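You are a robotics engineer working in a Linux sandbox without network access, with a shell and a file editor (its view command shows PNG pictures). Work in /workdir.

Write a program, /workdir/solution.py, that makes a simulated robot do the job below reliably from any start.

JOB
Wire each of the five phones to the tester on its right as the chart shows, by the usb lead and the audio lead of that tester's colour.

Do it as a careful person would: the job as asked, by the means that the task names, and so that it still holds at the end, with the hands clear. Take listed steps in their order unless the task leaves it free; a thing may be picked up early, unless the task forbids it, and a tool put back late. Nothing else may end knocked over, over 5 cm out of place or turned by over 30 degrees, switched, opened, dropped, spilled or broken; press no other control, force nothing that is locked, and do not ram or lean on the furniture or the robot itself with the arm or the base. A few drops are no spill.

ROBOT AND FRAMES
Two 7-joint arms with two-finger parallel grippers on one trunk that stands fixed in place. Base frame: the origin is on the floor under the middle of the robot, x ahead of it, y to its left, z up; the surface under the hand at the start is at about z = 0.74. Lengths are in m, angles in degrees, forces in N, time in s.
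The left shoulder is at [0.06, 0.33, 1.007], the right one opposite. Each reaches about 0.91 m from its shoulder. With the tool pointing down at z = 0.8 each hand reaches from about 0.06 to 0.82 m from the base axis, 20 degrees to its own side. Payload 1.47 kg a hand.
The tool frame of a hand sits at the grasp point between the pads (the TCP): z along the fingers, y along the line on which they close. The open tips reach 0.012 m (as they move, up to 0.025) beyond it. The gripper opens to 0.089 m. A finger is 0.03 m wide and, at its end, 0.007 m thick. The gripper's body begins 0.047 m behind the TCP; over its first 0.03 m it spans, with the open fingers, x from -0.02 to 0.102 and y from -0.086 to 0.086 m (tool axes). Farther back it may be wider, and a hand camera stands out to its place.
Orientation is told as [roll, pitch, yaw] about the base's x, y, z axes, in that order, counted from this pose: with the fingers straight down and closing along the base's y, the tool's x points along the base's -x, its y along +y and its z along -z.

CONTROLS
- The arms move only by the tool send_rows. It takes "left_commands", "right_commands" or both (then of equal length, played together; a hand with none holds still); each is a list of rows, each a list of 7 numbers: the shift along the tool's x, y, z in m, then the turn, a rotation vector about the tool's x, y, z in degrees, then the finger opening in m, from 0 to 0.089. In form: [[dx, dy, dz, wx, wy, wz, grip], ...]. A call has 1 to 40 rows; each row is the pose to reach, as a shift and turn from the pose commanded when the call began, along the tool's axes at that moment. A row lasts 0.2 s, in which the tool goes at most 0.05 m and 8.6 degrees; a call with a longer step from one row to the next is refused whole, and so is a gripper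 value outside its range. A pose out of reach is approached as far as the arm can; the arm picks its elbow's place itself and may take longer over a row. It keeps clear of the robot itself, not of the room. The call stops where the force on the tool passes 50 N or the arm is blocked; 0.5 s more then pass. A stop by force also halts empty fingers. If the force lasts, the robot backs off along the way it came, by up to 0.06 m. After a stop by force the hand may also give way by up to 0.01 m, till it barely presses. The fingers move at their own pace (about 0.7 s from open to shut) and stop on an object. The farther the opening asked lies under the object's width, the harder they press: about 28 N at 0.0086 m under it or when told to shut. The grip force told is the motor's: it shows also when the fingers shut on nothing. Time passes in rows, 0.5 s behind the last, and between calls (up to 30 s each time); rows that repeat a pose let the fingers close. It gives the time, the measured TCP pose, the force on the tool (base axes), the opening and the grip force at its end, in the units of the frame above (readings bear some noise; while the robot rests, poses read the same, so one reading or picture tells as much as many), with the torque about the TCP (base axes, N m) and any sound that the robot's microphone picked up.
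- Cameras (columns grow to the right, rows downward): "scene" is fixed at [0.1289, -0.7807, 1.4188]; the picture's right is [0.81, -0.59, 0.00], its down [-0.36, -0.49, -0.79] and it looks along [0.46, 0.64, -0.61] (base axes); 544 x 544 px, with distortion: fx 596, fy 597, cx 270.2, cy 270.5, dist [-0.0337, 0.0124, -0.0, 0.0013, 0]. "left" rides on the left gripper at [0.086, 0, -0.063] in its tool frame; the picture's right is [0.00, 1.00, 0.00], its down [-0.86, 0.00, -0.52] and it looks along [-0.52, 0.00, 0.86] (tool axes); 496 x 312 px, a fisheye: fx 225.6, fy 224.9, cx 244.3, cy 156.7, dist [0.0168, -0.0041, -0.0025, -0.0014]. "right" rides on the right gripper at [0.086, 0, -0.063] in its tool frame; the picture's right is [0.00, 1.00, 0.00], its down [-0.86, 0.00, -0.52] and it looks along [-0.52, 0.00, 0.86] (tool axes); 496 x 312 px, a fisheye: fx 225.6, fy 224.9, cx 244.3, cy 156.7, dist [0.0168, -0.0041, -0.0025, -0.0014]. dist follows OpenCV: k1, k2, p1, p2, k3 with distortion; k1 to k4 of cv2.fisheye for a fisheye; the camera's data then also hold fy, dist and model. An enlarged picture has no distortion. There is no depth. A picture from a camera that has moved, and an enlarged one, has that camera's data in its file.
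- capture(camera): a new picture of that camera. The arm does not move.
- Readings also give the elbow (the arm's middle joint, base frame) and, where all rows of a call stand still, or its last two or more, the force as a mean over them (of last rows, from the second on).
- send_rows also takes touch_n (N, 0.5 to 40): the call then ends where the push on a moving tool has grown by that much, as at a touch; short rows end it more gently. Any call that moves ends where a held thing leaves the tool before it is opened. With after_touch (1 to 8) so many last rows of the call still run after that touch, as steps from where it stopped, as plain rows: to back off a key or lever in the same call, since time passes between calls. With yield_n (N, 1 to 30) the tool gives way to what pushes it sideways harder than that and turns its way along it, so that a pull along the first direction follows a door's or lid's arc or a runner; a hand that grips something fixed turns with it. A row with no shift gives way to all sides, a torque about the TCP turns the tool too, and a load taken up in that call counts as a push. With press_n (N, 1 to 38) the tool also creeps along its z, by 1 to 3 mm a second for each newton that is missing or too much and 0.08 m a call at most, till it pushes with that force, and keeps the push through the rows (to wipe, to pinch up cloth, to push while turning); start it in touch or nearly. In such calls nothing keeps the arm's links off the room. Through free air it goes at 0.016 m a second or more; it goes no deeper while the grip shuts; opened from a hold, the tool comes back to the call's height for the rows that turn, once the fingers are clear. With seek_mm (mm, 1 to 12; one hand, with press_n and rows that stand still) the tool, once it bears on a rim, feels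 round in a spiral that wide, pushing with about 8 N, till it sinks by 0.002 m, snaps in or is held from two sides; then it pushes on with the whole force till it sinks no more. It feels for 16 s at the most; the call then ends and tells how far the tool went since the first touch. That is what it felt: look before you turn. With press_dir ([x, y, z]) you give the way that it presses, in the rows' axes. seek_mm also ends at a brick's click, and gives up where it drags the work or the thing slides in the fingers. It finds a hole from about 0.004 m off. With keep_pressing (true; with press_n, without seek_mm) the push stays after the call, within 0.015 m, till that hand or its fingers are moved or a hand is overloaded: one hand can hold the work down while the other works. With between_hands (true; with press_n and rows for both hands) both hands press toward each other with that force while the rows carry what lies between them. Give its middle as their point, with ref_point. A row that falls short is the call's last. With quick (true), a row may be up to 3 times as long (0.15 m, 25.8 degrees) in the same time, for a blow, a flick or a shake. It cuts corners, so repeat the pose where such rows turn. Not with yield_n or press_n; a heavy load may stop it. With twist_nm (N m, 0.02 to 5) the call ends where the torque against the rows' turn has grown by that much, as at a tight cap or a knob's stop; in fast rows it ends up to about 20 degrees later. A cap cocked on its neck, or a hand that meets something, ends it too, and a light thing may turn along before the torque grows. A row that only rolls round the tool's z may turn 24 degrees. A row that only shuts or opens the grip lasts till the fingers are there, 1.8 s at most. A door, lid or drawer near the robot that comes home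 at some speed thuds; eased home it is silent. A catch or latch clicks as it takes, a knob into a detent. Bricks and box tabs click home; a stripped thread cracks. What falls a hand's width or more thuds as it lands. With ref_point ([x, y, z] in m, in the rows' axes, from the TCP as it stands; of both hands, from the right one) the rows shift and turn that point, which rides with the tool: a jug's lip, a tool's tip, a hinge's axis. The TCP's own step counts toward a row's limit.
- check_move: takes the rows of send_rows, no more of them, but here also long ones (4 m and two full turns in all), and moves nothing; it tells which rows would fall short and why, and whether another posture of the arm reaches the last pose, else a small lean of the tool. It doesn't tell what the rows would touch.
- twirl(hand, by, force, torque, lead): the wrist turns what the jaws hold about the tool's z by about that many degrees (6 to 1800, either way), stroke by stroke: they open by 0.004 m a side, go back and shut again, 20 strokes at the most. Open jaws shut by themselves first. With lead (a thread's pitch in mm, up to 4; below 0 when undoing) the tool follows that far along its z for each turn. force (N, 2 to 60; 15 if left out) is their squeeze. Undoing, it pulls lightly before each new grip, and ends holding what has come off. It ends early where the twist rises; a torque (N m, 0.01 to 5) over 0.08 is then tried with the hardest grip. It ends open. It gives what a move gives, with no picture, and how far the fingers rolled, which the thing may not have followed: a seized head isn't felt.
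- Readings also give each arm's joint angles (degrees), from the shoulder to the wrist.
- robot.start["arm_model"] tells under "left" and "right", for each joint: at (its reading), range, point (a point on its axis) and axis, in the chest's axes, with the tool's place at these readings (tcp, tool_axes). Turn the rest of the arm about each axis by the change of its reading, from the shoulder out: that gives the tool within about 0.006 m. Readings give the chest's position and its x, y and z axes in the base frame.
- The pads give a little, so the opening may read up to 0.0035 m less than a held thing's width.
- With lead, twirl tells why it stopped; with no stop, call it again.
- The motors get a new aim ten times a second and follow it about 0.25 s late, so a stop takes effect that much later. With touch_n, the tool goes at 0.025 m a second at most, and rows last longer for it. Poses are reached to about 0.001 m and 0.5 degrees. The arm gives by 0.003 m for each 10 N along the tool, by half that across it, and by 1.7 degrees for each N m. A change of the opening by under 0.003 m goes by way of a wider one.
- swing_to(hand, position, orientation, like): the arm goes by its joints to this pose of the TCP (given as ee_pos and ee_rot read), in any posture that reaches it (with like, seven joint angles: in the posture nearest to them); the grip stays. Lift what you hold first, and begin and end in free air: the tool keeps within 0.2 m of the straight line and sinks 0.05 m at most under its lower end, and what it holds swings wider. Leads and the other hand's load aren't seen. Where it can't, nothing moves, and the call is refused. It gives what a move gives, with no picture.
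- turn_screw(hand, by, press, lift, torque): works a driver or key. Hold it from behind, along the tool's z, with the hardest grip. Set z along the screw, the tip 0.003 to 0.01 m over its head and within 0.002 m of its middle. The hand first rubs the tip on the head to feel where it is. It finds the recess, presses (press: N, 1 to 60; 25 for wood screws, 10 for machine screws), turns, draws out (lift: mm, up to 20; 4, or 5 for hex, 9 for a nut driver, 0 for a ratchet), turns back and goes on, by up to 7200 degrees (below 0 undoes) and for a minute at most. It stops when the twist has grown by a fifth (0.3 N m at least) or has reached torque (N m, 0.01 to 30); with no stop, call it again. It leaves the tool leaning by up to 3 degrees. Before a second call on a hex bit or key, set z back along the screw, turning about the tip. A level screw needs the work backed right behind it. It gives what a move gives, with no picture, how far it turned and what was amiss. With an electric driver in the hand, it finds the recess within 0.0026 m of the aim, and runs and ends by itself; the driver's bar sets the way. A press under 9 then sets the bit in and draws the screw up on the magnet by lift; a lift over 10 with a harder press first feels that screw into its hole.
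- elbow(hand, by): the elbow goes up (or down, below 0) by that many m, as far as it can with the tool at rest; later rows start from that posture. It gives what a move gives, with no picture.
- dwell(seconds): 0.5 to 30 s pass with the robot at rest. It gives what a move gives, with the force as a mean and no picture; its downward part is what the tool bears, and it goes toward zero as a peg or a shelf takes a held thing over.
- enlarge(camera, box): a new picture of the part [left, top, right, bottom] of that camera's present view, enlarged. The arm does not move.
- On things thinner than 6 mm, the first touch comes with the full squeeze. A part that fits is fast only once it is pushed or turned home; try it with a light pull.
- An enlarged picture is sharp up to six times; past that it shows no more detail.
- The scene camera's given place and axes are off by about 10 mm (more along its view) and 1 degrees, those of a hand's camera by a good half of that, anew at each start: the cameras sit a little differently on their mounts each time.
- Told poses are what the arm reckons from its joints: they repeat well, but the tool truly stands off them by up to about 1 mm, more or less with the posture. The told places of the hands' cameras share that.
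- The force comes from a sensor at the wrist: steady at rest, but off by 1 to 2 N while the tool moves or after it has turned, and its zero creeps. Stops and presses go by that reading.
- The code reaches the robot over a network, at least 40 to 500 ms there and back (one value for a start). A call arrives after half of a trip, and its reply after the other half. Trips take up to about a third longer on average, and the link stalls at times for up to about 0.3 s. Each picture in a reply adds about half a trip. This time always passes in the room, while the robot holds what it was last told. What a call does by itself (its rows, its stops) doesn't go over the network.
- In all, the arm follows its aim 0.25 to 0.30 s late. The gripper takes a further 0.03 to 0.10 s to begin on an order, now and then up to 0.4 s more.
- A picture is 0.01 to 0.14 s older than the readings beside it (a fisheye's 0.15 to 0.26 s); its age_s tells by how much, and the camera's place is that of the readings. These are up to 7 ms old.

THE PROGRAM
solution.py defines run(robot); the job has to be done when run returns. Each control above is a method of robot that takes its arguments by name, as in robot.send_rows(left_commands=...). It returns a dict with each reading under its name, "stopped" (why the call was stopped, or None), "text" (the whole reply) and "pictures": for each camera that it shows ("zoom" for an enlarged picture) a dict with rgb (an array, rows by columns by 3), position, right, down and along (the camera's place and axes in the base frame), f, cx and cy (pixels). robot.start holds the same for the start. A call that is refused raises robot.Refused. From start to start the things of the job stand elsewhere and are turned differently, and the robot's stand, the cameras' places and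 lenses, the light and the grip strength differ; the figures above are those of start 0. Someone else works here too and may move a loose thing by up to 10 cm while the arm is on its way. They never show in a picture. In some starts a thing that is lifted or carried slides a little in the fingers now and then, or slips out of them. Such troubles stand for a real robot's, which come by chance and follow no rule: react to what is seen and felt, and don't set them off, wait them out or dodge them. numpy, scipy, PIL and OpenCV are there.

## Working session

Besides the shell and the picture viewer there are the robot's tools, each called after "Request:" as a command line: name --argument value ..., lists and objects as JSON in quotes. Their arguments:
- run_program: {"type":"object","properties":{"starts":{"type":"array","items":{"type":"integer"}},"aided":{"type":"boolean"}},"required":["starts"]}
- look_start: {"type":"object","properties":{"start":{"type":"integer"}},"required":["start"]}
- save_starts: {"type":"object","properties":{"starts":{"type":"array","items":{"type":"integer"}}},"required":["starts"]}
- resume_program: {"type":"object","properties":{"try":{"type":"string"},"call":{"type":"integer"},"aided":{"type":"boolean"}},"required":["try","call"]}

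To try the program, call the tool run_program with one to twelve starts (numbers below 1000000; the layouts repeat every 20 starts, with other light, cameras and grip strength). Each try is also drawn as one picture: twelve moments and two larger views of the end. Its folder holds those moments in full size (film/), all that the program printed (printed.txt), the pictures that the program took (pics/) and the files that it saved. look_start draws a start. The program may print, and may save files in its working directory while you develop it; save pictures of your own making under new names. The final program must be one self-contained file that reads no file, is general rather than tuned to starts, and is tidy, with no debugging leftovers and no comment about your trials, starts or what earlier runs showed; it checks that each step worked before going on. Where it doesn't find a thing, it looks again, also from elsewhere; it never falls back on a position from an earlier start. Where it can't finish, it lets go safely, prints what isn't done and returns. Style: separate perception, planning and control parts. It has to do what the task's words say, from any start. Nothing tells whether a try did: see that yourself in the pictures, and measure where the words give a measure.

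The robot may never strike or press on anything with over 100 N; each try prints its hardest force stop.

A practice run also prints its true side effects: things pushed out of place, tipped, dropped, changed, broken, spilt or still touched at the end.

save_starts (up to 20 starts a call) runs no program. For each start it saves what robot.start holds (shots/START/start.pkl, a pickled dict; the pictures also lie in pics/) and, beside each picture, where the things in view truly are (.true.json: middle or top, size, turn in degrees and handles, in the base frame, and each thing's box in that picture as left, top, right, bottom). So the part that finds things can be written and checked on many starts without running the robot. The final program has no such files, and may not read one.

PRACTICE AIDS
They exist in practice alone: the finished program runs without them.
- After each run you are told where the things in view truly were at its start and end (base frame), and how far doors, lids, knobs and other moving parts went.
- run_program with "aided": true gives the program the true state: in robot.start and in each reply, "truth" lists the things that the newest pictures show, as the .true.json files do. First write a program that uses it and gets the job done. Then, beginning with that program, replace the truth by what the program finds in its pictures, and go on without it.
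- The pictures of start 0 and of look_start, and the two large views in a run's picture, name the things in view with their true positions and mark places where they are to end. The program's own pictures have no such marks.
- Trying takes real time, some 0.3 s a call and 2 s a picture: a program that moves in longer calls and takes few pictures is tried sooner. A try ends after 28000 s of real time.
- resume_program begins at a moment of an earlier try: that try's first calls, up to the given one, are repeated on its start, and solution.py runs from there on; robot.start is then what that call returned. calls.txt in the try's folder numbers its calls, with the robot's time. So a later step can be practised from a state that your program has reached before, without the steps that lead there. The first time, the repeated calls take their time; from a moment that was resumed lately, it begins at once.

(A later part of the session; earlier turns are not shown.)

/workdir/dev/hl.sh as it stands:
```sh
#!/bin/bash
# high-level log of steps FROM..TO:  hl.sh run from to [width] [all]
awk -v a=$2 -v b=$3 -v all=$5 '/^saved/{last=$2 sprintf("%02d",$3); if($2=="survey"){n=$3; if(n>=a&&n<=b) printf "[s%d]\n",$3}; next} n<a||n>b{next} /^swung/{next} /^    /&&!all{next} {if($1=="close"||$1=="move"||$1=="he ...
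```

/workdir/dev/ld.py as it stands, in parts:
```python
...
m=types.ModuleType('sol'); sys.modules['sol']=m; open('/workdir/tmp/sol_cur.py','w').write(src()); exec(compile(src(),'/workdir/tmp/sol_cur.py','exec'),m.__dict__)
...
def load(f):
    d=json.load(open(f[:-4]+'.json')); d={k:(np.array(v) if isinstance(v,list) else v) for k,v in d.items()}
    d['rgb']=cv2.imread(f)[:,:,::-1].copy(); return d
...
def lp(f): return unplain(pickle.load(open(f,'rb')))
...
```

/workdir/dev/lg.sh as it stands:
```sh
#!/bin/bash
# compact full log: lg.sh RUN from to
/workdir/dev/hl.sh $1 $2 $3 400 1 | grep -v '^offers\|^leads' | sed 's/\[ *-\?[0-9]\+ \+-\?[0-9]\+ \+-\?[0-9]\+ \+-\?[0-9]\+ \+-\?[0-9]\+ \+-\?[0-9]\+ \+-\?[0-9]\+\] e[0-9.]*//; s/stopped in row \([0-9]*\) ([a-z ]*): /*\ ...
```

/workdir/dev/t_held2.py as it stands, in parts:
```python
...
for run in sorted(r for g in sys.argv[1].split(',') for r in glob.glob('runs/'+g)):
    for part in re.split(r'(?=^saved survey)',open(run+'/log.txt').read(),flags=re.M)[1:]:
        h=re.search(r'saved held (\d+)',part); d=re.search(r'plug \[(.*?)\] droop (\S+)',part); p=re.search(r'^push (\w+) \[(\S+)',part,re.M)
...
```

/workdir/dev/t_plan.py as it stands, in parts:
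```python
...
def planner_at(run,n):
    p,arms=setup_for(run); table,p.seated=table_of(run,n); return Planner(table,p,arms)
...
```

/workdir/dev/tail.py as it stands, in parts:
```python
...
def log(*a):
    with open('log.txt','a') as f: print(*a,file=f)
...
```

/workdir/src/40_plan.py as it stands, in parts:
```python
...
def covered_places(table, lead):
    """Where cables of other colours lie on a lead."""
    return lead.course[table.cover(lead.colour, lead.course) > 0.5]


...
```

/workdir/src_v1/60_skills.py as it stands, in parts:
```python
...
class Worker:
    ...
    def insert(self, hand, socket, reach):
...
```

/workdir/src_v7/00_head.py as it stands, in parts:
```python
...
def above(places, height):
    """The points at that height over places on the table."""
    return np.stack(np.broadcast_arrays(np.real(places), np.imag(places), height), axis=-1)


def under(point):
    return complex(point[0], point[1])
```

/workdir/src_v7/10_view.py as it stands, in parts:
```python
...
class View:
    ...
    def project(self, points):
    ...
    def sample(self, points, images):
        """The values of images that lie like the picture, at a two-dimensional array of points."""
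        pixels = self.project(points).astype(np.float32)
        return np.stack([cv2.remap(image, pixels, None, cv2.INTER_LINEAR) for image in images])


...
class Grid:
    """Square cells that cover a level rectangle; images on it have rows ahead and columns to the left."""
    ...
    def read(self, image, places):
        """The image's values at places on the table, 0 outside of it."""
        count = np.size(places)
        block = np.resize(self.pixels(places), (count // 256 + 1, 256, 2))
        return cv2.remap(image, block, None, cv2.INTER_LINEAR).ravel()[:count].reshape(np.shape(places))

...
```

```bash
cd /workdir && python3 dev/sv.py 028:104 @0.22,0.22 22-33 37-39; dev/lg.sh 028_start104 27 29 | cut -c1-220
```

```text
[s27]
    l 1038.7 13 [-131.4 268.3 163.9 -0.1 6.4 98.9] err [-0.2 0.0 0.3 0.2 0.2 0.3] F [ 3.8  1.4 -2.3] w 59.5    
    l 1041.8 12 [-125.2 288.7 75.0 0.0 0.0 173.8] err [-0.1 0.2 -0.0 -0.2 0.2 -0.0] F [ 5.3  2.5 -3. ] w 59.5    
close27 move rap/lr grasp (-125.2,288.7) 174 open 10.8 None shift (0.0,-1.0) landing (-100.0,328.0)
    l 1044.5 8 [-125.2 287.7 8.0 0.0 0.0 173.8] err [-0.2 -0.4 0.5 0.0 -0.2 -0.0] F [ 5.1  2.4 -2.9] w 11.2    
    l 1046.6 12 [-125.2 287.7 -14.0 0.0 0.0 173.8] err [-0.7 -0.5 12.8 0.0 -0.2 -0.0] F [-0.2  0.2  0.2] w 11.2  *7 touch
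    l 1047.9 2 [-126.0 287.2 -1.2 0.0 -0.2 173.8] err [0.0 0.0 0.0 0.0 0.0 0.0] F [-0.2  0.3  0. ] w 2.0    
    l 1049.0 2 [-126.0 287.2 7.0 0.0 -0.2 173.8] err [-0.1 -0.1 0.1 0.0 0.0 0.0] F [-0.7  0.  -0.2] w 2.0    
    l 1051.8 30 [-250.0 223.7 220.0 0.0 0.0 173.8] err [122.4 62.4 -169.9 0.0 0.3 0.1] F [ 3.8  0.2 -1.4] w 2.0  *6 touch
SETBACK rap/lr the lead is caught or has slipped
    l 1054.4 3 [-127.6 286.2 2.0 0.0 0.3 173.9] err [-1.8 0.0 -0.4 0.2 -0.3 0.0] F [2.7 0.  0.9] w 2.0    
    l 1056.5 6 [-127.6 286.2 75.0 0.0 0.3 173.9] err [-2.5 -0.3 -0.7 0.2 -0.3 0.0] F [ 0.  -0.1 -0.2] w 6.0    
    l 1059.9 13 [-134.7 259.9 191.5 0.0 8.7 75.1] err [-1.9 0.7 -0.7 0.3 0.1 0.1] F [-2.  -1.2  1. ] w 88.7    
[s28]
    l 1073.1 15 [-264.1 44.7 75.0 0.0 0.0 87.6] err [-0.7 0.1 0.5 0.0 0.3 -0.0] F [-1.6 -0.9  0.9] w 60.0    
close28 move yup/lr grasp (-264.1,44.7) 88 open 12.6 None shift (0.0,-2.0) landing (-85.0,156.0)
    l 1075.8 8 [-264.1 42.7 8.0 0.0 0.0 87.6] err [-0.7 0.1 0.2 0.2 -0.2 -0.0] F [-1.5 -0.6  1. ] w 12.7    
    l 1077.8 12 [-264.1 42.7 -14.0 0.0 0.0 87.6] err [-0.6 0.5 13.2 0.2 -0.2 -0.0] F [-0.1 -0.4  0.2] w 12.7  *7 touch
    l 1079.1 2 [-264.7 43.2 -0.8 0.2 -0.2 87.6] err [0.0 0.1 -0.2 0.0 0.0 0.0] F [-0.2  0.   0. ] w 2.7    
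    l 1080.3 2 [-264.7 43.2 7.0 0.2 -0.2 87.6] err [-0.0 -0.2 -0.0 0.0 0.0 0.0] F [ 0.   0.  -0.6] w 2.7    
    l 1089.8 23 [-250.0 54.8 220.0 0.0 0.0 87.6] err [0.1 -0.3 0.3 0.0 -0.1 -0.0] F [ 1.  -0.4 -1.4] w 2.5    
    l 1094.9 22 [-238.0 156.0 12.0 0.0 0.0 90.0] err [0.4 -1.0 -0.3 -0.2 0.0 -0.0] F [-0.2  0.  -0.2] w 2.7    
    l 1096.0 2 [-238.0 156.0 2.0 0.0 0.0 90.0] err [0.6 -0.6 -0.6 -0.3 0.1 0.1] F [-0.2 -0.1 -0.3] w 2.7    
    l 1098.1 6 [-238.0 156.0 75.0 0.0 0.0 90.0] err [0.4 -1.1 -0.2 -0.4 0.1 0.1] F [ 0.1 -0.2 -0.2] w 7.3    
[s29]
    l 1112.4 9 [-67.8 289.5 75.0 0.0 0.0 6.4] err [-1.6 -0.5 -0.2 0.1 0.5 -0.2] F [-3.3 -1.6  1.4] w 60.0    
close29 move rap/lP grasp (-67.8,289.5) 6 open 10.4 None shift (-0.5,-2.5) landing (-261.3,231.8)
    l 1115.1 8 [-68.3 287.0 8.0 0.0 0.0 6.4] err [0.3 0.5 0.1 -0.1 -0.2 0.2] F [-3.4 -1.5  1.6] w 10.5    
    l 1117.2 12 [-68.3 287.0 -14.0 0.0 0.0 6.4] err [0.9 0.5 13.0 -0.1 -0.2 0.2] F [0.3 0.  0.1] w 10.5  *7 touch
    l 1119.0 2 [-67.4 287.4 -1.0 -0.1 -0.2 6.6] err [0.0 0.0 0.0 0.0 0.0 0.0] F [0.2 0.  0. ] w 1.3    
    l 1120.0 2 [-67.4 287.4 7.0 -0.1 -0.2 6.6] err [0.0 0.3 -0.7 0.0 0.0 0.0] F [ 0.  -0.1 -1. ] w 1.3    
    l 1121.4 27 [-302.9 304.5 12.0 0.0 1.0 47.1] err [233.6 -14.1 -0.9 0.0 -1.1 -40.1] F [ 1.5  0.4 -0.9] w 1.3  *2 touch
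SETBACK rap/lP the lead is caught or has slipped
    l 1122.5 2 [-69.3 290.4 2.0 0.0 -0.1 7.0] err [-0.2 0.0 0.9 0.0 -0.1 0.0] F [ 0.7 -0.2  0.3] w 1.3    
    l 1124.6 6 [-69.3 290.4 75.0 0.0 -0.1 7.0] err [-0.5 -0.5 0.7 0.0 -0.1 0.0] F [-0.2  0.   0.1] w 6.7    
```

View /workdir/tmp/a.png

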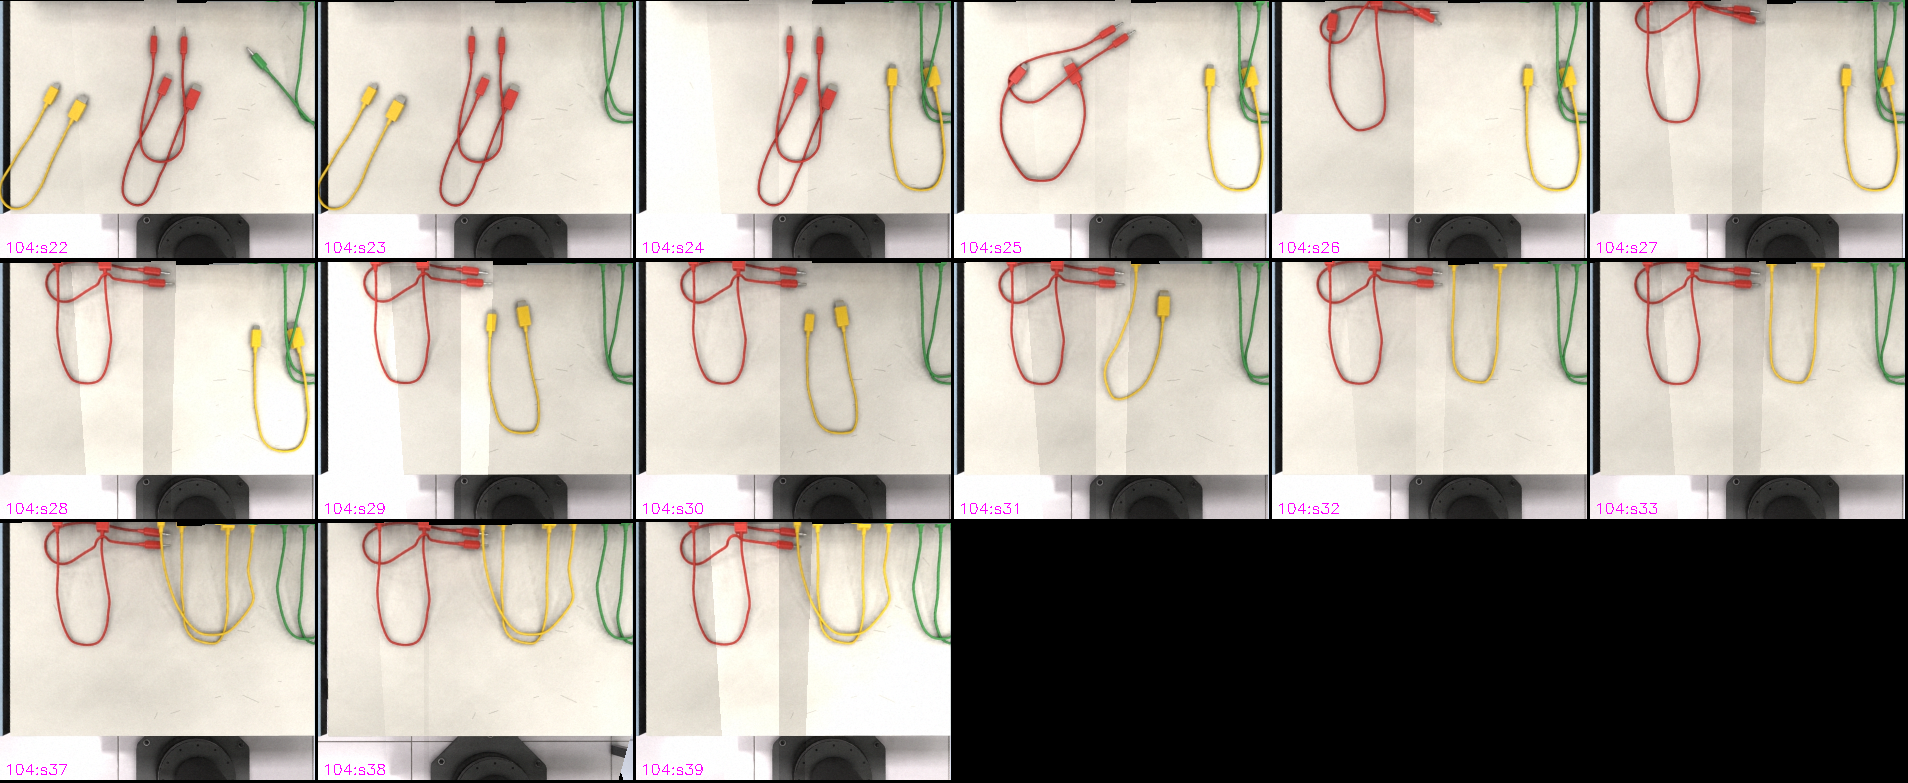

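```bash
cd /workdir && grep "^offers" runs/028_start104/log.txt | sed -n 23,27p | cut -c1-250; grep "^offers" runs/028_start106/log.txt | sed -n 28,42p | cut -c1-200; python3 dev/sv.py 028:106 @-0.12,0.19 27-47
```

```text
offers rup/lr(7)<yup/lr:12.5 rap/l(6)<yup/lr:16.7 rat/lb(7)<yup/lr:17.1 rap/lr(15)<yup/lr:21.0 rup/lb(8)<yup/lr:23.5 rup/l(10)<yup/lr:24.9 yup/lr(4)<rup/lr:28.5 yap/rr(6)<rup/lr:30.7 yup/lb(7)<rup/lr:31.6 yut/l(7)<rup/lr:32.0 yap/l(11)<rup/lr:35.4 ya
offers rup/lr:6.0 rap/lr:16.9 rap/l(6)<rup/lr:17.3 rat/lb(7)<rup/lr:17.7 rut/lb:21.2 rup/l:22.7 yup/lr(7)<rup/lr:30.2 yup/lb(9)<rup/lr:32.4 yap/rr(12)<rup/lr:34.6 yup/l(14)<rup/lr:37.2 yap/l(11)<yup/rr:38.1 yap/lb(13)<yup/rr:39.7
offers rut/l:14.8 rup/lr:15.4 rat/lb(7)<rup/lr:16.2 yup/lr:24.7 yap/rr(5)<rat/lP:25.6 yup/lb:28.7 yup/l:33.6 yap/l(11)<yup/rr:35.5 yap/lb(13)<yup/rr:37.1
offers rup/l:-10.5 yup/lr:9.2 yup/lb:13.4 yup/l:18.3 yap/rr(5)<rat/lP:23.3 yap/l(11)<yup/rr:33.3 yap/lb(13)<yup/rr:34.9
offers rap/lr:5.1 yap/rr(5)<rap/lr:9.7 yup/lr(5)<rap/lr:10.2 yup/lb(9)<rap/lr:14.5 rap/lc:15.3 yup/l(14)<rap/lr:19.2 yap/l(11)<yup/rr:20.2 yap/lb(12)<yup/rr:21.8
offers bap/rr(8)<gup/rr:15.1 but/r(6)<gup/rr:18.8 but/rb(7)<gup/rr:19.3 bup/rr(15)<gup/rr:23.1 bap/lb(11)<gup/rr:28.1 gup/rr(3)<bap/rr:30.1 bap/r(17)<gup/rr:33.8 gap/lr(5)<bap/rr:34.0 gut/lb(7)<bap/rr
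offers bup/rr:5.6 bap/rr:9.0 gut/r(0)<bup/rr:12.9 bat/r(7)<bup/rr:13.7 but/lb(7)<bap/rr:14.9 but/r(7)<bap/rr:15.1 bat/rb(11)<bup/rr:18.1 gup/rr(8)<bup/rr:21.1 gap/lr(10)<bup/rr:25.6 gat/l(11)<gup/lr:2
offers bup/r:16.3 gut/r(0)<bup/rr:18.1 bup/rr:20.2 gup/rr(8)<bup/rr:26.0 bat/lc(14)<bup/rr:26.7 gap/lr(10)<bup/rr:33.1 gat/l(11)<gup/lr:36.1 gap/lb(13)<gup/lr:37.5
offers bup/rr:8.6 but/rb:9.2 but/r:12.4 gut/r(0)<bat/rP:13.1 bap/lb(10)<bup/rr:14.7 gup/rr(8)<bat/rP:20.5 bap/r(16)<bup/rr:20.6 gap/lr(10)<bat/rP:25.8 gat/l(11)<gup/lr:28.4 gat/lb(13)<gup/lr:29.9
offers bup/r:16.1 gut/r(0)<bup/rr:19.2 bat/r:21.0 bat/rb:22.3 gup/rr(8)<bup/rr:26.7 bup/rr:27.9 gap/lr(10)<bup/rr:31.9 gat/l(12)<gup/lr:34.6 gap/lb(13)<gup/lr:36.0
offers but/r:3.5 gut/r(0)<bat/rP:12.4 bup/rr:14.9 bap/lb:15.7 bap/r:18.7 gup/rr(8)<bat/rP:19.7 gap/lr(10)<bat/rP:25.1 gat/l(11)<gup/lr:27.5 gat/lb(13)<gup/lr:29.0
offers bup/r:-16.0 gut/r(0)<bat/rP:12.5 bap/lb:15.7 bap/r:19.1 gup/rr(8)<bat/rP:19.9 gap/lr(10)<bat/rP:25.1 gat/l(11)<gup/lr:27.8 gat/lb(13)<gup/lr:29.2
offers gut/r(0)<bap/rr:8.4 bap/lb:9.6 bap/r:9.9 bap/rr:10.0 gup/rr(8)<bap/rr:15.7 gap/lr(10)<bap/rr:21.1 gat/l(11)<gup/lr:23.6 gat/lb(13)<gup/lr:25.1
offers gut/r:0.3 bap/rr:6.0 gup/rr:7.5 gap/lr:12.8 bat/rc:14.6 gat/l(11)<gup/lr:15.3 gat/lb(13)<gup/lr:16.9
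offers gup/r:-17.0 bap/rb:24.1 bap/r:26.8 gap/lr:28.6 gat/l:35.4 gat/lb:36.9
offers bap/lb:9.6 bap/r:10.0 gap/lr(5)<bat/rP:14.2 gat/l(11)<bat/rP:21.2 gap/lb(13)<bat/rP:22.5
offers bat/lc:13.3 bap/r:13.4 gap/lr(5)<bap/rP:30.0 gat/l(11)<bap/rP:36.7 gat/lb(13)<bap/rP:38.1
offers gap/lr(5)<bat/rP:14.3 bat/rc:14.7 gat/l(11)<bat/rP:21.1 bap/rr:21.6 gat/lb(13)<bat/rP:22.5
offers bap/r:13.4 bap/lb:19.3 gap/lr(5)<bap/rP:29.9 gat/l(11)<bap/rP:36.6 gat/lb(13)<bap/rP:38.1
offers bat/lc:3.3 gap/lr:11.9 gat/l:17.5 gap/lb:18.8
```

View /workdir/tmp/a.png

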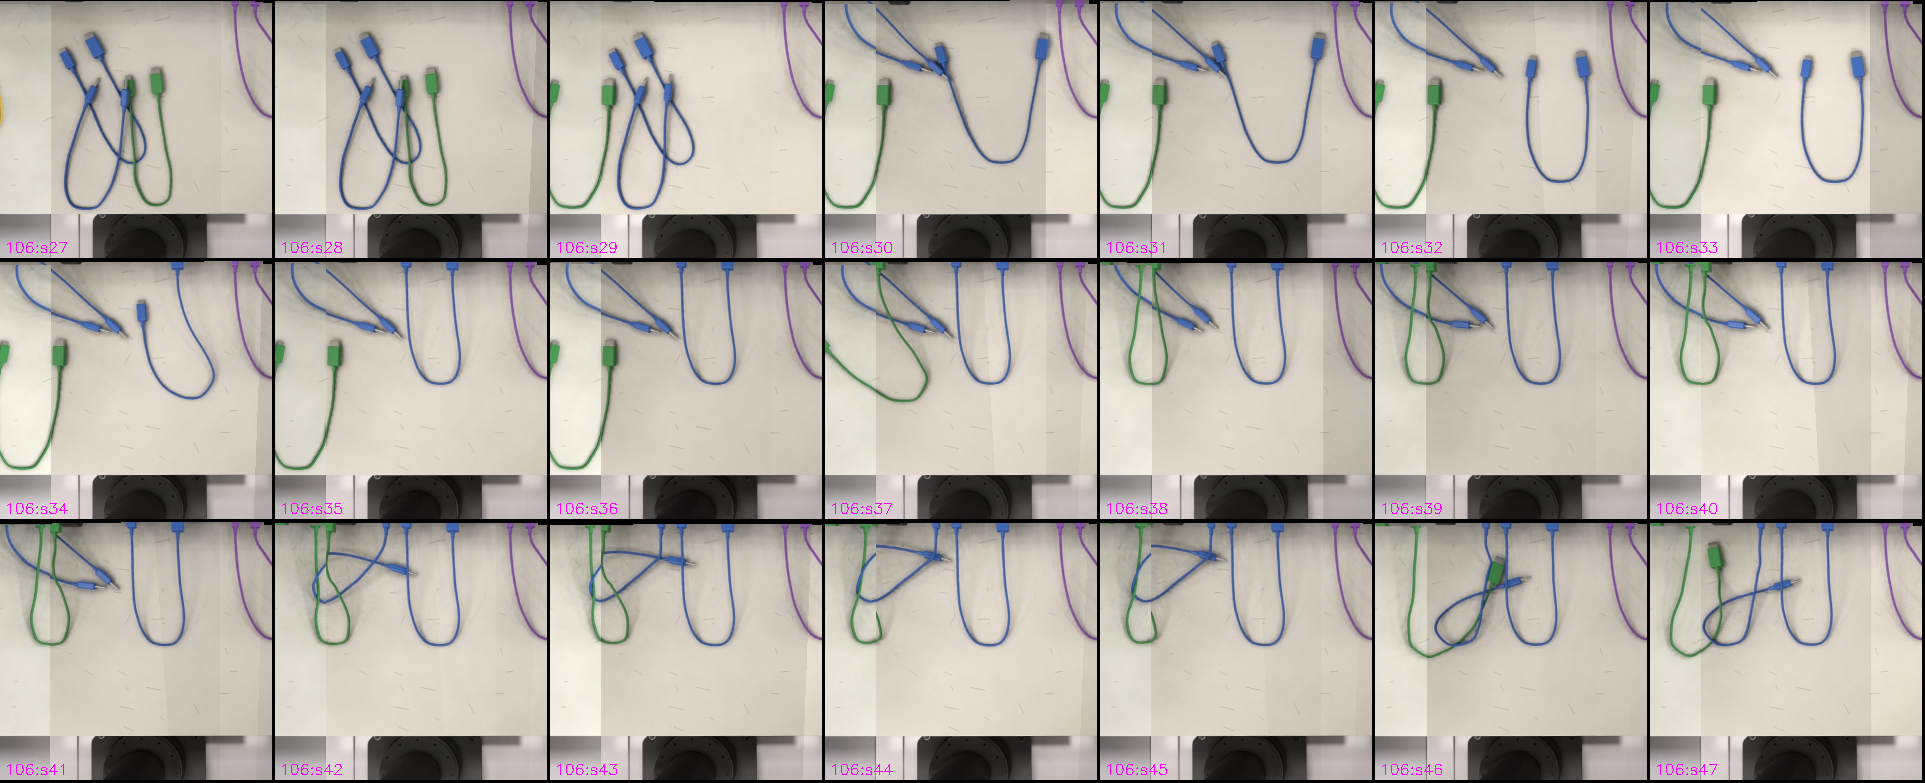

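```bash
cd /workdir && dev/lg.sh 028_start106 29 29 | cut -c1-200; dev/lg.sh 028_start104 24 24 | cut -c1-200; python3 - <<'EOF'
import sys; sys.path.insert(0,'dev')
from ld import *
ims=[]
for run,c,s,pt in [('028_start106',29,29,-0.18-0.06j),('028_start104',24,24,-0.19+0.19j)]:
    v=lp(f'runs/{run}/close{c:02d}.pkl')[0]; print(v.rgb.shape); ims.append(cv2.resize(v.rgb,(600,600)))
    views=lp(f'runs/{run}/survey{s:02d}.pkl')[0]; print([v.rgb.shape for v in views])
    g=Grid(pt-0.09-0.06j,pt+0.09+0.06j,0.0003)
    v=min(views,key=lambda v:abs(under(v.position+0.35*v.axes[:,2]).imag-pt.imag))
    print(np.linalg.norm(np.diff(v.project(above(np.array([pt,pt+0.001j]),0)),axis=0)))
    im=np.moveaxis(v.sample(above(g.places,0.002),[v.rgb[...,i].copy() for i in range(3)]),0,-1)[::-1,::-1]
    ims.append(im[:600])
w=[np.pad(i,((0,600-i.shape[0]),(0,0),(0,0))) for i in ims]
cv2.imwrite('tmp/a.png',np.hstack(w)[:,:,::-1])
EOF
```

```text
[s29]
    r 1038.8 12 [-225.1 -117.4 75.0 0.0 0.0 -69.1] err [-0.3 -0.0 0.4 0.1 0.1 0.1] F [ 0.  -0.2  0. ] w 60.1    
close29 move bup/rr grasp (-225.1,-117.4) -69 open 16.3 None shift (1.0,-1.0) landing (-70.0,-176.0)
    r 1041.2 8 [-224.1 -118.4 8.0 0.0 0.0 -69.1] err [-0.2 0.5 0.2 0.1 0.2 0.1] F [-0.1 -0.1 -0.3] w 16.7    
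    r 1043.2 12 [-224.1 -118.4 -14.0 0.0 0.0 -69.1] err [0.2 0.4 13.1 0.1 0.0 0.1] F [ 0.3 -0.1  0.1] w 16.7  *7 touch
    r 1044.6 2 [-224.0 -118.0 -0.9 0.1 0.0 -69.0] err [0.0 0.0 0.0 0.0 0.0 0.0] F [ 0.1 -0.2  0. ] w 2.4    
    r 1045.6 2 [-224.0 -118.0 7.0 0.1 0.0 -69.0] err [-0.2 0.3 -0.3 0.0 0.0 0.0] F [ 0.1  0.  -0.1] w 2.4    
    r 1058.4 32 [-80.0 -43.4 220.0 0.0 0.0 -69.1] err [0.6 -0.2 -0.7 -0.1 0.0 -0.1] F [ 0.   0.1 -0.4] w 2.4    
    r 1063.0 20 [-223.0 -176.0 12.0 0.0 0.0 -90.0] err [-0.8 -0.2 -0.2 -0.2 -0.1 0.0] F [0. 0. 0.] w 2.4    
    r 1064.0 2 [-223.0 -176.0 2.0 0.0 0.0 -90.0] err [-0.8 -0.1 0.5 -0.2 -0.2 0.0] F [-0.1 -0.1 -0.1] w 2.4    
    r 1065.8 6 [-223.0 -176.0 75.0 0.0 0.0 -90.0] err [0.1 0.3 0.5 -0.1 -0.1 -0.1] F [0.  0.  0.1] w 6.8    
[s24]
    l 925.8 11 [-280.7 257.6 75.0 0.0 0.0 57.1] err [-0.1 0.0 -0.4 0.0 -0.2 -0.1] F [-1.  -0.5  0.7] w 59.5    
close24 move rup/lr grasp (-280.7,257.6) 57 open 15.5 None shift (0.0,-0.5) landing (-80.0,320.0)
    l 928.4 8 [-280.7 257.1 8.0 0.0 0.0 57.1] err [-0.4 -0.3 0.2 0.0 -0.2 -0.1] F [-0.9 -0.8  0.1] w 15.5    
    l 930.5 12 [-280.7 257.1 -14.0 0.0 0.0 57.1] err [-0.0 -0.4 13.0 0.0 -0.2 -0.1] F [0.  0.2 0.6] w 15.5  *7 touch
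    l 932.0 2 [-280.7 256.8 -1.0 0.0 -0.2 57.0] err [-0.3 0.1 -0.1 0.1 0.1 0.0] F [-0.1  0.3  0. ] w 2.5    
    l 933.1 2 [-280.7 256.8 7.0 0.0 -0.2 57.0] err [0.5 -0.0 -0.3 0.1 0.1 0.0] F [-0.2  0.1 -0.3] w 2.5    
    l 946.0 32 [-129.8 191.4 220.0 0.0 0.0 57.1] err [0.5 1.1 -0.0 0.3 0.4 -0.1] F [-0.1  0.4 -0.6] w 2.5    
    l 950.8 20 [-233.0 320.0 12.0 0.0 0.0 90.0] err [-0.4 0.9 -1.0 0.2 0.2 0.2] F [ 0.9  1.  -0.9] w 2.5    
    l 951.9 2 [-233.0 320.0 2.0 0.0 0.0 90.0] err [-0.7 0.9 -0.6 0.2 0.2 0.2] F [-0.1  0.1 -0.1] w 2.5    
    l 954.2 6 [-233.0 320.0 75.0 0.0 0.0 90.0] err [0.2 0.5 -0.5 0.1 0.2 0.2] F [ 0.5  0.  -0.3] w 6.7    
(496, 496, 3)
[(496, 496, 3), (496, 496, 3), (496, 496, 3), (496, 496, 3)]
1.2403567797049466
(496, 496, 3)
[(496, 496, 3), (496, 496, 3), (496, 496, 3), (496, 496, 3)]
1.2487334135126176
```

View /workdir/tmp/a.png

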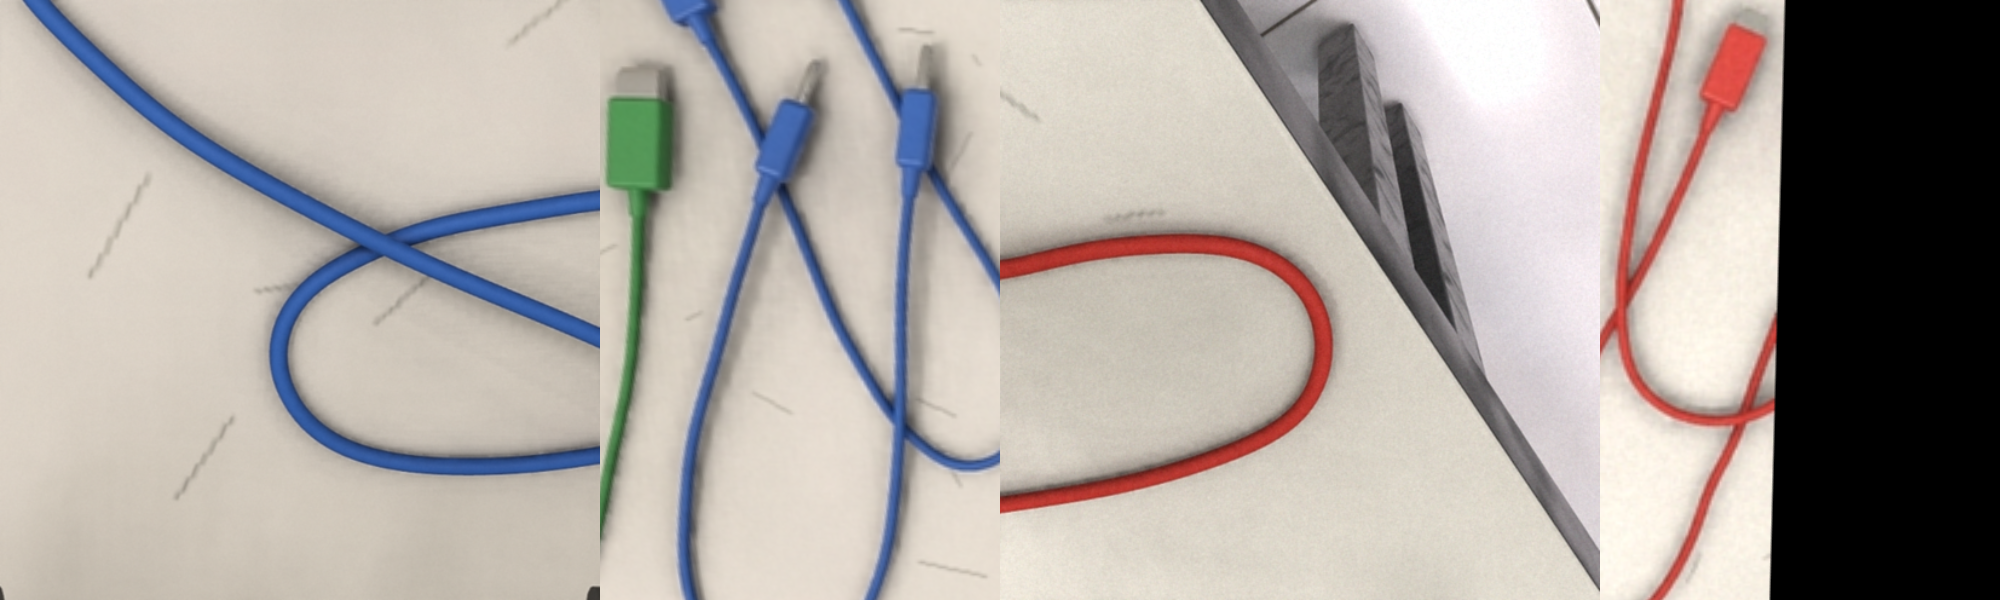

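```bash
cd /workdir && cat dev/ld.py dev/t_plan.py | head -80; cat src/10_view.py
```

```text
import glob,json,cv2,numpy as np,sys,types
def src(parts=None):
    fs=sorted(glob.glob('/workdir/src/*.py'))
    return ''.join(open(f).read() for f in fs)
m=types.ModuleType('sol'); sys.modules['sol']=m; open('/workdir/tmp/sol_cur.py','w').write(src()); exec(compile(src(),'/workdir/tmp/sol_cur.py','exec'),m.__dict__)
globals().update({k:v for k,v in m.__dict__.items() if not k.startswith('__')})
def load(f):
    d=json.load(open(f[:-4]+'.json')); d={k:(np.array(v) if isinstance(v,list) else v) for k,v in d.items()}
    d['rgb']=cv2.imread(f)[:,:,::-1].copy(); return d
np.set_printoptions(suppress=True,precision=4,linewidth=200)
def truth(st,cam='left'):
    out={}
    for cam in('left','right','scene'):
        for x in json.load(open(f'shots/{st}/pics/000_{cam}.true.json'))['things']: out[(x['name'],tuple(x['centre']))]=x
    return list(out.values())
import pickle
def unplain(o):
    if isinstance(o,dict) and '_' in o:
        d=dict(o); t=d.pop('_')
        if t=='View':
            v=View.__new__(View); v.__dict__.update(d); v.rgb=d['picture']['rgb']; return v
        return m.__dict__[t](**d)
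    if isinstance(o,list): return [unplain(i) for i in o]
    if isinstance(o,dict) and 'rgb' not in o: return {k:unplain(v) for k,v in o.items()}
    return o
def lp(f): return unplain(pickle.load(open(f,'rb')))
def mm(p):
    p=np.array(p,float); return '['+' '.join(['%.1f'%(v*1000) for v in p[:3]]+['%.1f'%(v/DEG) for v in p[3:]])+']'
def cmm(c): return '(%.1f,%.1f)'%(c.real*1000,c.imag*1000)
m.log=print; m.save=lambda *a:None; m.mm=mm; m.cmm=cmm
def short(s):
    k=s.end.socket; return k.colour[0]+k.lead[0]+k.device[0]+'/'+s.arm.side[0]+(('r' if s.flight else 'b' if s.width>0.005 else 'P' if s.landing.real<-0.175 else 'c') if isinstance(s,Move) else '')
m.short=short
import sys; sys.path.insert(0,'dev')
from ld import *
import time
def setup_for(run):
    rack,shots,f=lp(sorted(glob.glob(f'runs/{run}/cal*.pkl'))[-1]); return Progress(sockets_of(['red','yellow','green','blue','purple'])),[Arm(s,f['left'][0]) for s in SIDES]
def table_of(run,n):
    views,seated,hw=lp(f'runs/{run}/survey{int(n):02d}.pkl'); return Table(views,Grid(complex(-0.41,-hw),complex(-0.004,hw),0.8*MM)),set(seated)
def planner_at(run,n):
    p,arms=setup_for(run); table,p.seated=table_of(run,n); return Planner(table,p,arms)
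def one(a):
    out=[]; m.log=lambda *x: out.append(' '.join(map(str,x))) if x[0]=='offers' else 0
    t=time.process_time(); p=planner_at(*a); t1=time.process_time(); s=p.next_step()
    return '%s:%s %.0f+%.0fs %s %s'%(a[0][9:],a[1],t1-t,time.process_time()-t1,cmm(s.landing) if isinstance(s,Move) else '',out[0][7:230])
if __name__=='__main__':
    from multiprocessing import Pool
    jobs=[]
    for n in sys.argv[1:]:
        if ':' in n: run=n.replace(':','_start'); continue
        if n=='all': jobs+=[(r[5:],1) for r in sorted(glob.glob('runs/013_*')+glob.glob('runs/017_*'))]; continue
        jobs.append((run,n))
    for s in Pool(2).imap(one,jobs): print(s)
# ======================================================================================
# Perception: pictures
# ======================================================================================

class View:
    """A picture with its camera's pose in some frame, corrected by the error of the camera's mount."""

    def __init__(self, picture, frame, mount_error):
        self.picture = picture
        self.rgb = picture["rgb"]
        told = np.stack([picture["right"], picture["down"], picture["along"]], axis=1)
        self.position = frame.from_base(picture["position"] + told @ mount_error[:3])
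        self.axes = turn(yaw=-frame.yaw) @ told @ Rotation.from_rotvec(mount_error[3:]).as_matrix()

    def project(self, points):
        picture = self.picture
        x, y, z = np.moveaxis((np.asarray(points) - self.position) @ self.axes, -1, 0)
        if picture.get("model") == "fisheye":
            radius = np.hypot(x, y) + 1e-12
            angle = np.arctan2(radius, z)
            scale = angle * np.polyval([*picture["dist"][::-1], 1.0], angle ** 2) / radius
        else:
            scale = 1 / np.maximum(z, 1e-6)
        return np.stack([picture["f"] * x * scale + picture["cx"],
                         picture.get("fy", picture["f"]) * y * scale + picture["cy"]], axis=-1)

    def shows(self, points, margin=1):
        pixels = self.project(points)
        size = np.array(self.rgb.shape[1::-1])
        return np.all((pixels >= margin) & (pixels <= size - 1 - margin), axis=-1)

    def sample(self, points, images):
        """The values of images that lie like the picture, at a two-dimensional array of points."""
        pixels = self.project(points).astype(np.float32)
        return np.stack([cv2.remap(image, pixels, None, cv2.INTER_LINEAR) for image in images])


def colour_strengths(rgb):
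    """For each of the five colours, the share of each pixel that it covers."""
    image = rgb.astype(np.float32)
    some = image[::4, ::4].reshape(-1, 3)
    top = some.max(axis=1)
    grey = some[(np.ptp(some, axis=1) < 0.25 * top) & (top > 70) & (top < 250)]
    if len(grey) > 50:
        cast = np.median(grey, axis=0)
        image *= cast.mean() / cast
    hue, saturation, value = cv2.split(cv2.cvtColor(image, cv2.COLOR_RGB2HSV))
    strengths = []
    for own_hue, own_saturation in PAINTS.values():
        gap = np.abs(hue - own_hue)
        chroma = np.clip((27 - np.minimum(gap, 360 - gap)) / 10, 0, 1) * saturation * value
        vivid = np.clip((chroma / (value + 10) / own_saturation - 0.2) / 0.62, 0, 1)
        strengths.append(np.maximum(cv2.dilate(vivid, disc(2)) * chroma / (cv2.dilate(chroma, disc(2)) + 1), vivid ** 2))
    return np.stack(strengths)


def disc(radius):
    return cv2.getStructuringElement(cv2.MORPH_ELLIPSE, (2 * radius + 1, 2 * radius + 1))


class Grid:
    """Square cells that cover a level rectangle; images on it have rows ahead and columns to the left."""

    def __init__(self, low, high, cell):
        self.low, self.cell = low, cell
        self.places = np.arange(low.real, high.real, cell)[:, None] + 1j * np.arange(low.imag, high.imag, cell)
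        self.shape = self.places.shape

    def cells(self, length):
        return max(1, round(length / self.cell))

    def pixels(self, places):
        offsets = (np.ravel(places) - self.low) / self.cell
        return np.column_stack([offsets.imag, offsets.real]).astype(np.float32)

    def read(self, image, places):
        """The image's values at places on the table, 0 outside of it."""
        count = np.size(places)
        block = np.resize(self.pixels(places), (count // 256 + 1, 256, 2))
        return cv2.remap(image, block, None, cv2.INTER_LINEAR).ravel()[:count].reshape(np.shape(places))

    def paint(self, mask, places, width=None, value=1):
        """Paints the line of that width through these places, or without a width the area that they bound."""
        pixels = [np.round(16 * self.pixels(places)).astype(np.int32)]
        if width:
            cv2.polylines(mask, pixels, False, value, self.cells(width), shift=4)
        else:
            cv2.fillPoly(mask, pixels, value, shift=4)


class Patch:
    """The colours of thin things in a level plane, as one enlarged view shows them, seen from above."""

    def __init__(self, view, grid, height):
        self.grid = grid
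        self.eye, self.eye_height = under(view.position), view.position[2] - height
        corners = self.eye + lattice([0, 0.1], [0, 0.1]) * heading(np.angle(under(view.axes[:, 2])))
        mapping = cv2.getPerspectiveTransform(np.float32(view.project(above(corners, height))), grid.pixels(corners))
        self.seen, *strengths = (cv2.warpPerspective(image, mapping, grid.shape[::-1]) for image in
                                 [np.ones(view.rgb.shape[:2], np.float32), *colour_strengths(view.rgb)])
        size = tuple(count // grid.cells(0.004) for count in grid.shape[::-1])
        known = cv2.resize(self.seen, size, interpolation=cv2.INTER_AREA) > 0.99
        self.strengths = [self.without_ground(strength, known) for strength in strengths]

    @staticmethod
    def without_ground(strength, known):
        """Takes away what belongs to broad coloured areas, such as mats."""
        coarse = cv2.resize(strength, known.shape[::-1], interpolation=cv2.INTER_AREA)
        lowest = cv2.erode(np.where(known, coarse, 1), np.ones((9, 9), np.uint8))
        ground = cv2.dilate(np.where(known, lowest, 0), np.ones((11, 11), np.uint8))
        ground = cv2.resize(np.minimum(ground, 0.6), strength.shape[::-1])
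        return np.maximum(strength - ground, 0) / (1 - ground)

    def slant(self, place):
        """How far a thing at this place seems to shift for each unit of its height."""
        return (place - self.eye) / self.eye_height


def own_and_other(strengths, colour):
    """The strength of one colour, and that of the strongest other one."""
    others = list(strengths)
    return others.pop(COLOURS.index(colour)), reduce(np.maximum, others)
```

```bash
cd /workdir && cat > dev/cache.py <<'EOF'
# caches the leads seen in each survey of some runs
import sys,os,re; sys.path.insert(0,'dev')
from t_plan import *
m.log=lambda *a:None
def one(f):
    out='tmp/cache/'+f[5:].replace('/','_')
    if os.path.exists(out): return
    run,n=f.split('/')[1],int(f[-6:-4]); p=planner_at(run,n)
    d=[dict(key=l.key,whole=l.whole,half=l.half_wired,course=l.course,paths=l.paths,plugs=[(x.middle,x.yaw,x.length,x.width) for x in l.plugs],cov=covered_places(p.table,l)) for l in p.leads]
    pickle.dump((d,[(s.colour,s.lead,s.device,s.left) for s in p.progress.seated]),open(out,'wb'))
if __name__=='__main__':
    from multiprocessing import Pool
    os.makedirs('tmp/cache',exist_ok=True); jobs=[]
    for g in sys.argv[1:]:
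        for r in sorted(glob.glob('runs/'+g)):
            n=0; want=set()
            for l in open(r+'/log.txt'):
                if l.startswith('saved survey'): n=int(l.split()[2])
                if re.match(r'move \w+/\wr ',l): want|={n,n+1}
            jobs+=[f'{r}/survey{n:02d}.pkl' for n in sorted(want) if os.path.exists(f'{r}/survey{n:02d}.pkl')]
    print(len(jobs),flush=True)
    list(Pool(2).imap(one,jobs))
EOF
time python3 dev/cache.py '028_*' '019_*'
```

```text
492
real	5m35.379s
user	10m31.908s
sys	0m28.061s
```

```bash
cd /workdir && cat > dev/relstat.py <<'EOF'
import sys,os,re,glob,pickle,numpy as np
rows=[]
for g in sys.argv[1:]:
  for r in sorted(glob.glob('runs/'+g)):
    n=0; L=open(r+'/log.txt').read().split('\n')
    for i,l in enumerate(L):
        if l.startswith('saved survey'): n=int(l.split()[2])
        k=re.match(r'move (\w)(\w)\w/\wr grasp \((.*?),(.*?)\).*landing \((.*?),(.*?)\)',l)
        if not k: continue
        j=next(j for j in range(i,len(L)) if L[j].startswith('saved survey') or j==len(L)-1); seg=L[i:j]
        sb=[s for s in seg if s.startswith('SETBACK')]
        lo=[s for s in seg if re.search(r'\[\S+ \S+ 220.0',s)]
        if not lo: continue
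        lo=float(re.search(r'\[(\S+) \S+ 220.0',lo[0]).group(1))
        try: (A,sa),(B,_)=[pickle.load(open(f'tmp/cache/{r[5:]}_survey{x:02d}.pkl','rb')) for x in (n,n+1)]
        except FileNotFoundError: continue
        gr=complex(float(k[3]),float(k[4]))/1000; land=complex(float(k[5]),float(k[6]))/1000
        me=next((a for a in A if a['key'][0][0]==k[1] and a['key'][1][0]==k[2]),None)
        if not me: continue
        info=[]
        for o in A:
            if o is me: continue
            d=np.abs(me['course'][:,None]-o['course']); touch=d.min(axis=1)<0.004
            o2=next((b for b in B if b['key']==o['key']),None)
            move=np.abs(o['course'][:,None]-o2['course']).min(axis=1).max() if o2 else 9
            if o2: move=max(move,np.abs(o['course'][:,None]-o2['course']).min(axis=0).max())
            if not touch.any() and move<0.03: continue
            cov=me['cov'][np.abs(me['cov'][:,None]-o['course']).min(axis=1)<0.005] if len(me['cov']) else []
            kind='none' if not touch.any() else 'same' if o['key'][0]==me['key'][0] else 'under' if len(cov) else 'over'
            near=np.abs((cov if kind=='under' else me['course'][touch])-gr).min() if kind!='none' else 0
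            rows.append((kind,r[5:8]+':'+r[14:],n,k[1]+k[2],o['key'][0][0]+o['key'][1][0],round(lo),round(near*1000),round(move*1000),sb and sb[0][14:40]))
        me2=next((b for b in B if b['key']==me['key']),None)
        rows.append(('self',r[5:8]+':'+r[14:],n,k[1]+k[2],'',round(lo),0,round(1000*max([abs(p[0].real-land.real) for p in me2['plugs']]+[0])) if me2 else 999,sb and sb[0][14:40]))
for kind in ('same','under','over','none','self'):
    R=[r for r in rows if r[0]==kind]; mv=np.array([r[7] for r in R]); print('==',kind,len(R),'moved>20',(mv>20).sum(),'>40',(mv>40).sum(),'>80',(mv>80).sum())
    for r in sorted(R,key=lambda r:-r[7]):
        if r[7]>(25 if kind!='self' else 35) or kind=='same': print('  ',*r[1:])
EOF
python3 dev/relstat.py '028_*' '019_*'
```

```text
== same 25 moved>20 12 >40 10 >80 4
   028:106 29 bu ba -80 23 262 []
   028:115 33 gu ga -88 1 251 []
   019:89 28 ru ra -97 8 242 []
   028:104 24 ru ra -130 72 140 []
   019:99 16 ba bu -150 2 80  the lead is caught or has
   028:112 21 ra ru -162 73 63 []
   019:92 27 ra ru -159 71 58 []
   028:101 27 pa pu -139 32 55 []
   028:104 11 bu ba -80 45 52 []
   028:118 8 ya yu -86 39 43 []
   019:97 17 ru ra -133 59 37 []
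   019:82 25 pa pu -80 38 26 []
   028:112 2 pu pa -143 85 16 []
   019:92 2 pu pa -143 86 16 []
   028:101 10 ya yu -80 31 14 []
   028:110 23 ra ru -80 20 14 []
   019:97 5 pu pa -136 61 13 []
   019:89 40 ru ra -80 138 9 []
   028:114 5 ra ru -80 21 8 []
   019:89 30 ya yu -137 120 7 []
   019:85 2 pu pa -148 91 6 []
   019:89 11 ba bu -139 73 1 []
   019:91 33 ru ra -90 62 1 []
   019:93 15 pu pa -172 125 1 []
   019:93 23 ba bu -137 112 1 []
== under 35 moved>20 25 >40 19 >80 13
   019:92 22 bu gu -200 21 231 []
   019:82 19 gu bu -200 25 188 []
   019:87 24 ga ru -200 11 178 []
   019:88 17 bu ya -200 53 156 []
   019:88 26 ga yu -200 4 155 []
   028:118 29 ba pu -250 12 154 []
   028:107 19 ga ru -250 11 147  the lead is caught or has
   028:101 4 ru ga -250 61 146 []
   028:107 26 ra yu -250 60 132 []
   019:85 19 bu gu -200 31 119 []
   019:82 33 bu gu -200 40 92 []
   028:115 4 pa ba -250 76 90 []
   028:115 20 gu ba -250 58 81 []
   019:92 42 gu bu -200 55 66 []
   019:99 20 ga yu -200 68 66 []
   019:87 28 yu ra -200 60 62 []
   019:82 11 ya bu -200 40 42 []
   019:88 10 ru yu -200 35 42 []
   019:87 29 ra yu -200 133 41 []
   028:112 20 yu ra -250 46 33 []
   028:102 11 ya bu -250 39 31 []
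   028:107 20 ga ru -250 41 28 []
   019:89 7 pa gu -200 38 28 []
   019:92 26 yu ra -200 46 26 []
== over 44 moved>20 1 >40 1 >80 1
   028:111 29 pa ga -122 126 279 []
== none 29 moved>20 29 >40 28 >80 20
   028:115 28 ga gu -100 0 371 []
   028:111 32 bu ga -93 0 279 []
   028:106 31 bu ba -80 0 187 []
   028:104 28 yu ra -250 0 152 []
   028:100 14 gu ga -99 0 129 []
   019:85 2 pu ba -148 0 121 []
   019:85 19 bu ga -200 0 121 []
   028:115 28 ga ya -100 0 120 []
   019:93 22 gu ga -80 0 120 []
   019:93 18 pa ga -80 0 119 []
   019:93 14 ba ga -80 0 117 []
   019:93 23 ba ga -137 0 117 []
   019:93 30 gu ga -114 0 117 []
   019:93 27 bu ga -99 0 113 []
   019:85 19 bu ba -200 0 112 []
   019:93 15 pu ga -172 0 112 []
   028:102 29 ba ga -250 0 109 []
   019:85 20 ya ga -80 0 104 []
   028:111 22 pa ga -98 0 103 []
   028:111 23 ba ga -80 0 101 []
   019:92 26 yu pu -200 0 78 []
   019:92 30 ru pu -80 0 78 []
   028:101 13 yu ga -250 0 75 []
   028:101 10 ya ga -80 0 74 []
   028:104 10 gu ru -80 0 46 []
   028:104 11 bu ru -80 0 46 []
   019:85 20 ya ba -80 0 45 []
   028:104 1 ba ru -146 0 42 []
   028:100 13 bu ga -80 0 37 []
== self 278 moved>20 24 >40 13 >80 7
   028:107 32 ru  -250 0 140 []
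   028:107 20 ga  -250 0 120 []
   019:99 16 ba  -150 0 116  the lead is caught or has
   028:107 19 ga  -250 0 103  the lead is caught or has
   028:104 27 ra  -250 0 85  the lead is caught or has
   028:104 38 ra  -250 0 85  the lead is caught or has
   019:91 54 ra  -200 0 84 []
   028:115 8 ru  -250 0 78 []
   019:96 31 ya  -121 0 61 []
   019:92 6 pu  -86 0 56 []
   028:111 37 ga  -250 0 46 []
   028:101 4 ru  -250 0 45 []
   028:115 33 gu  -88 0 42 []
   028:118 29 ba  -250 0 38 []
```

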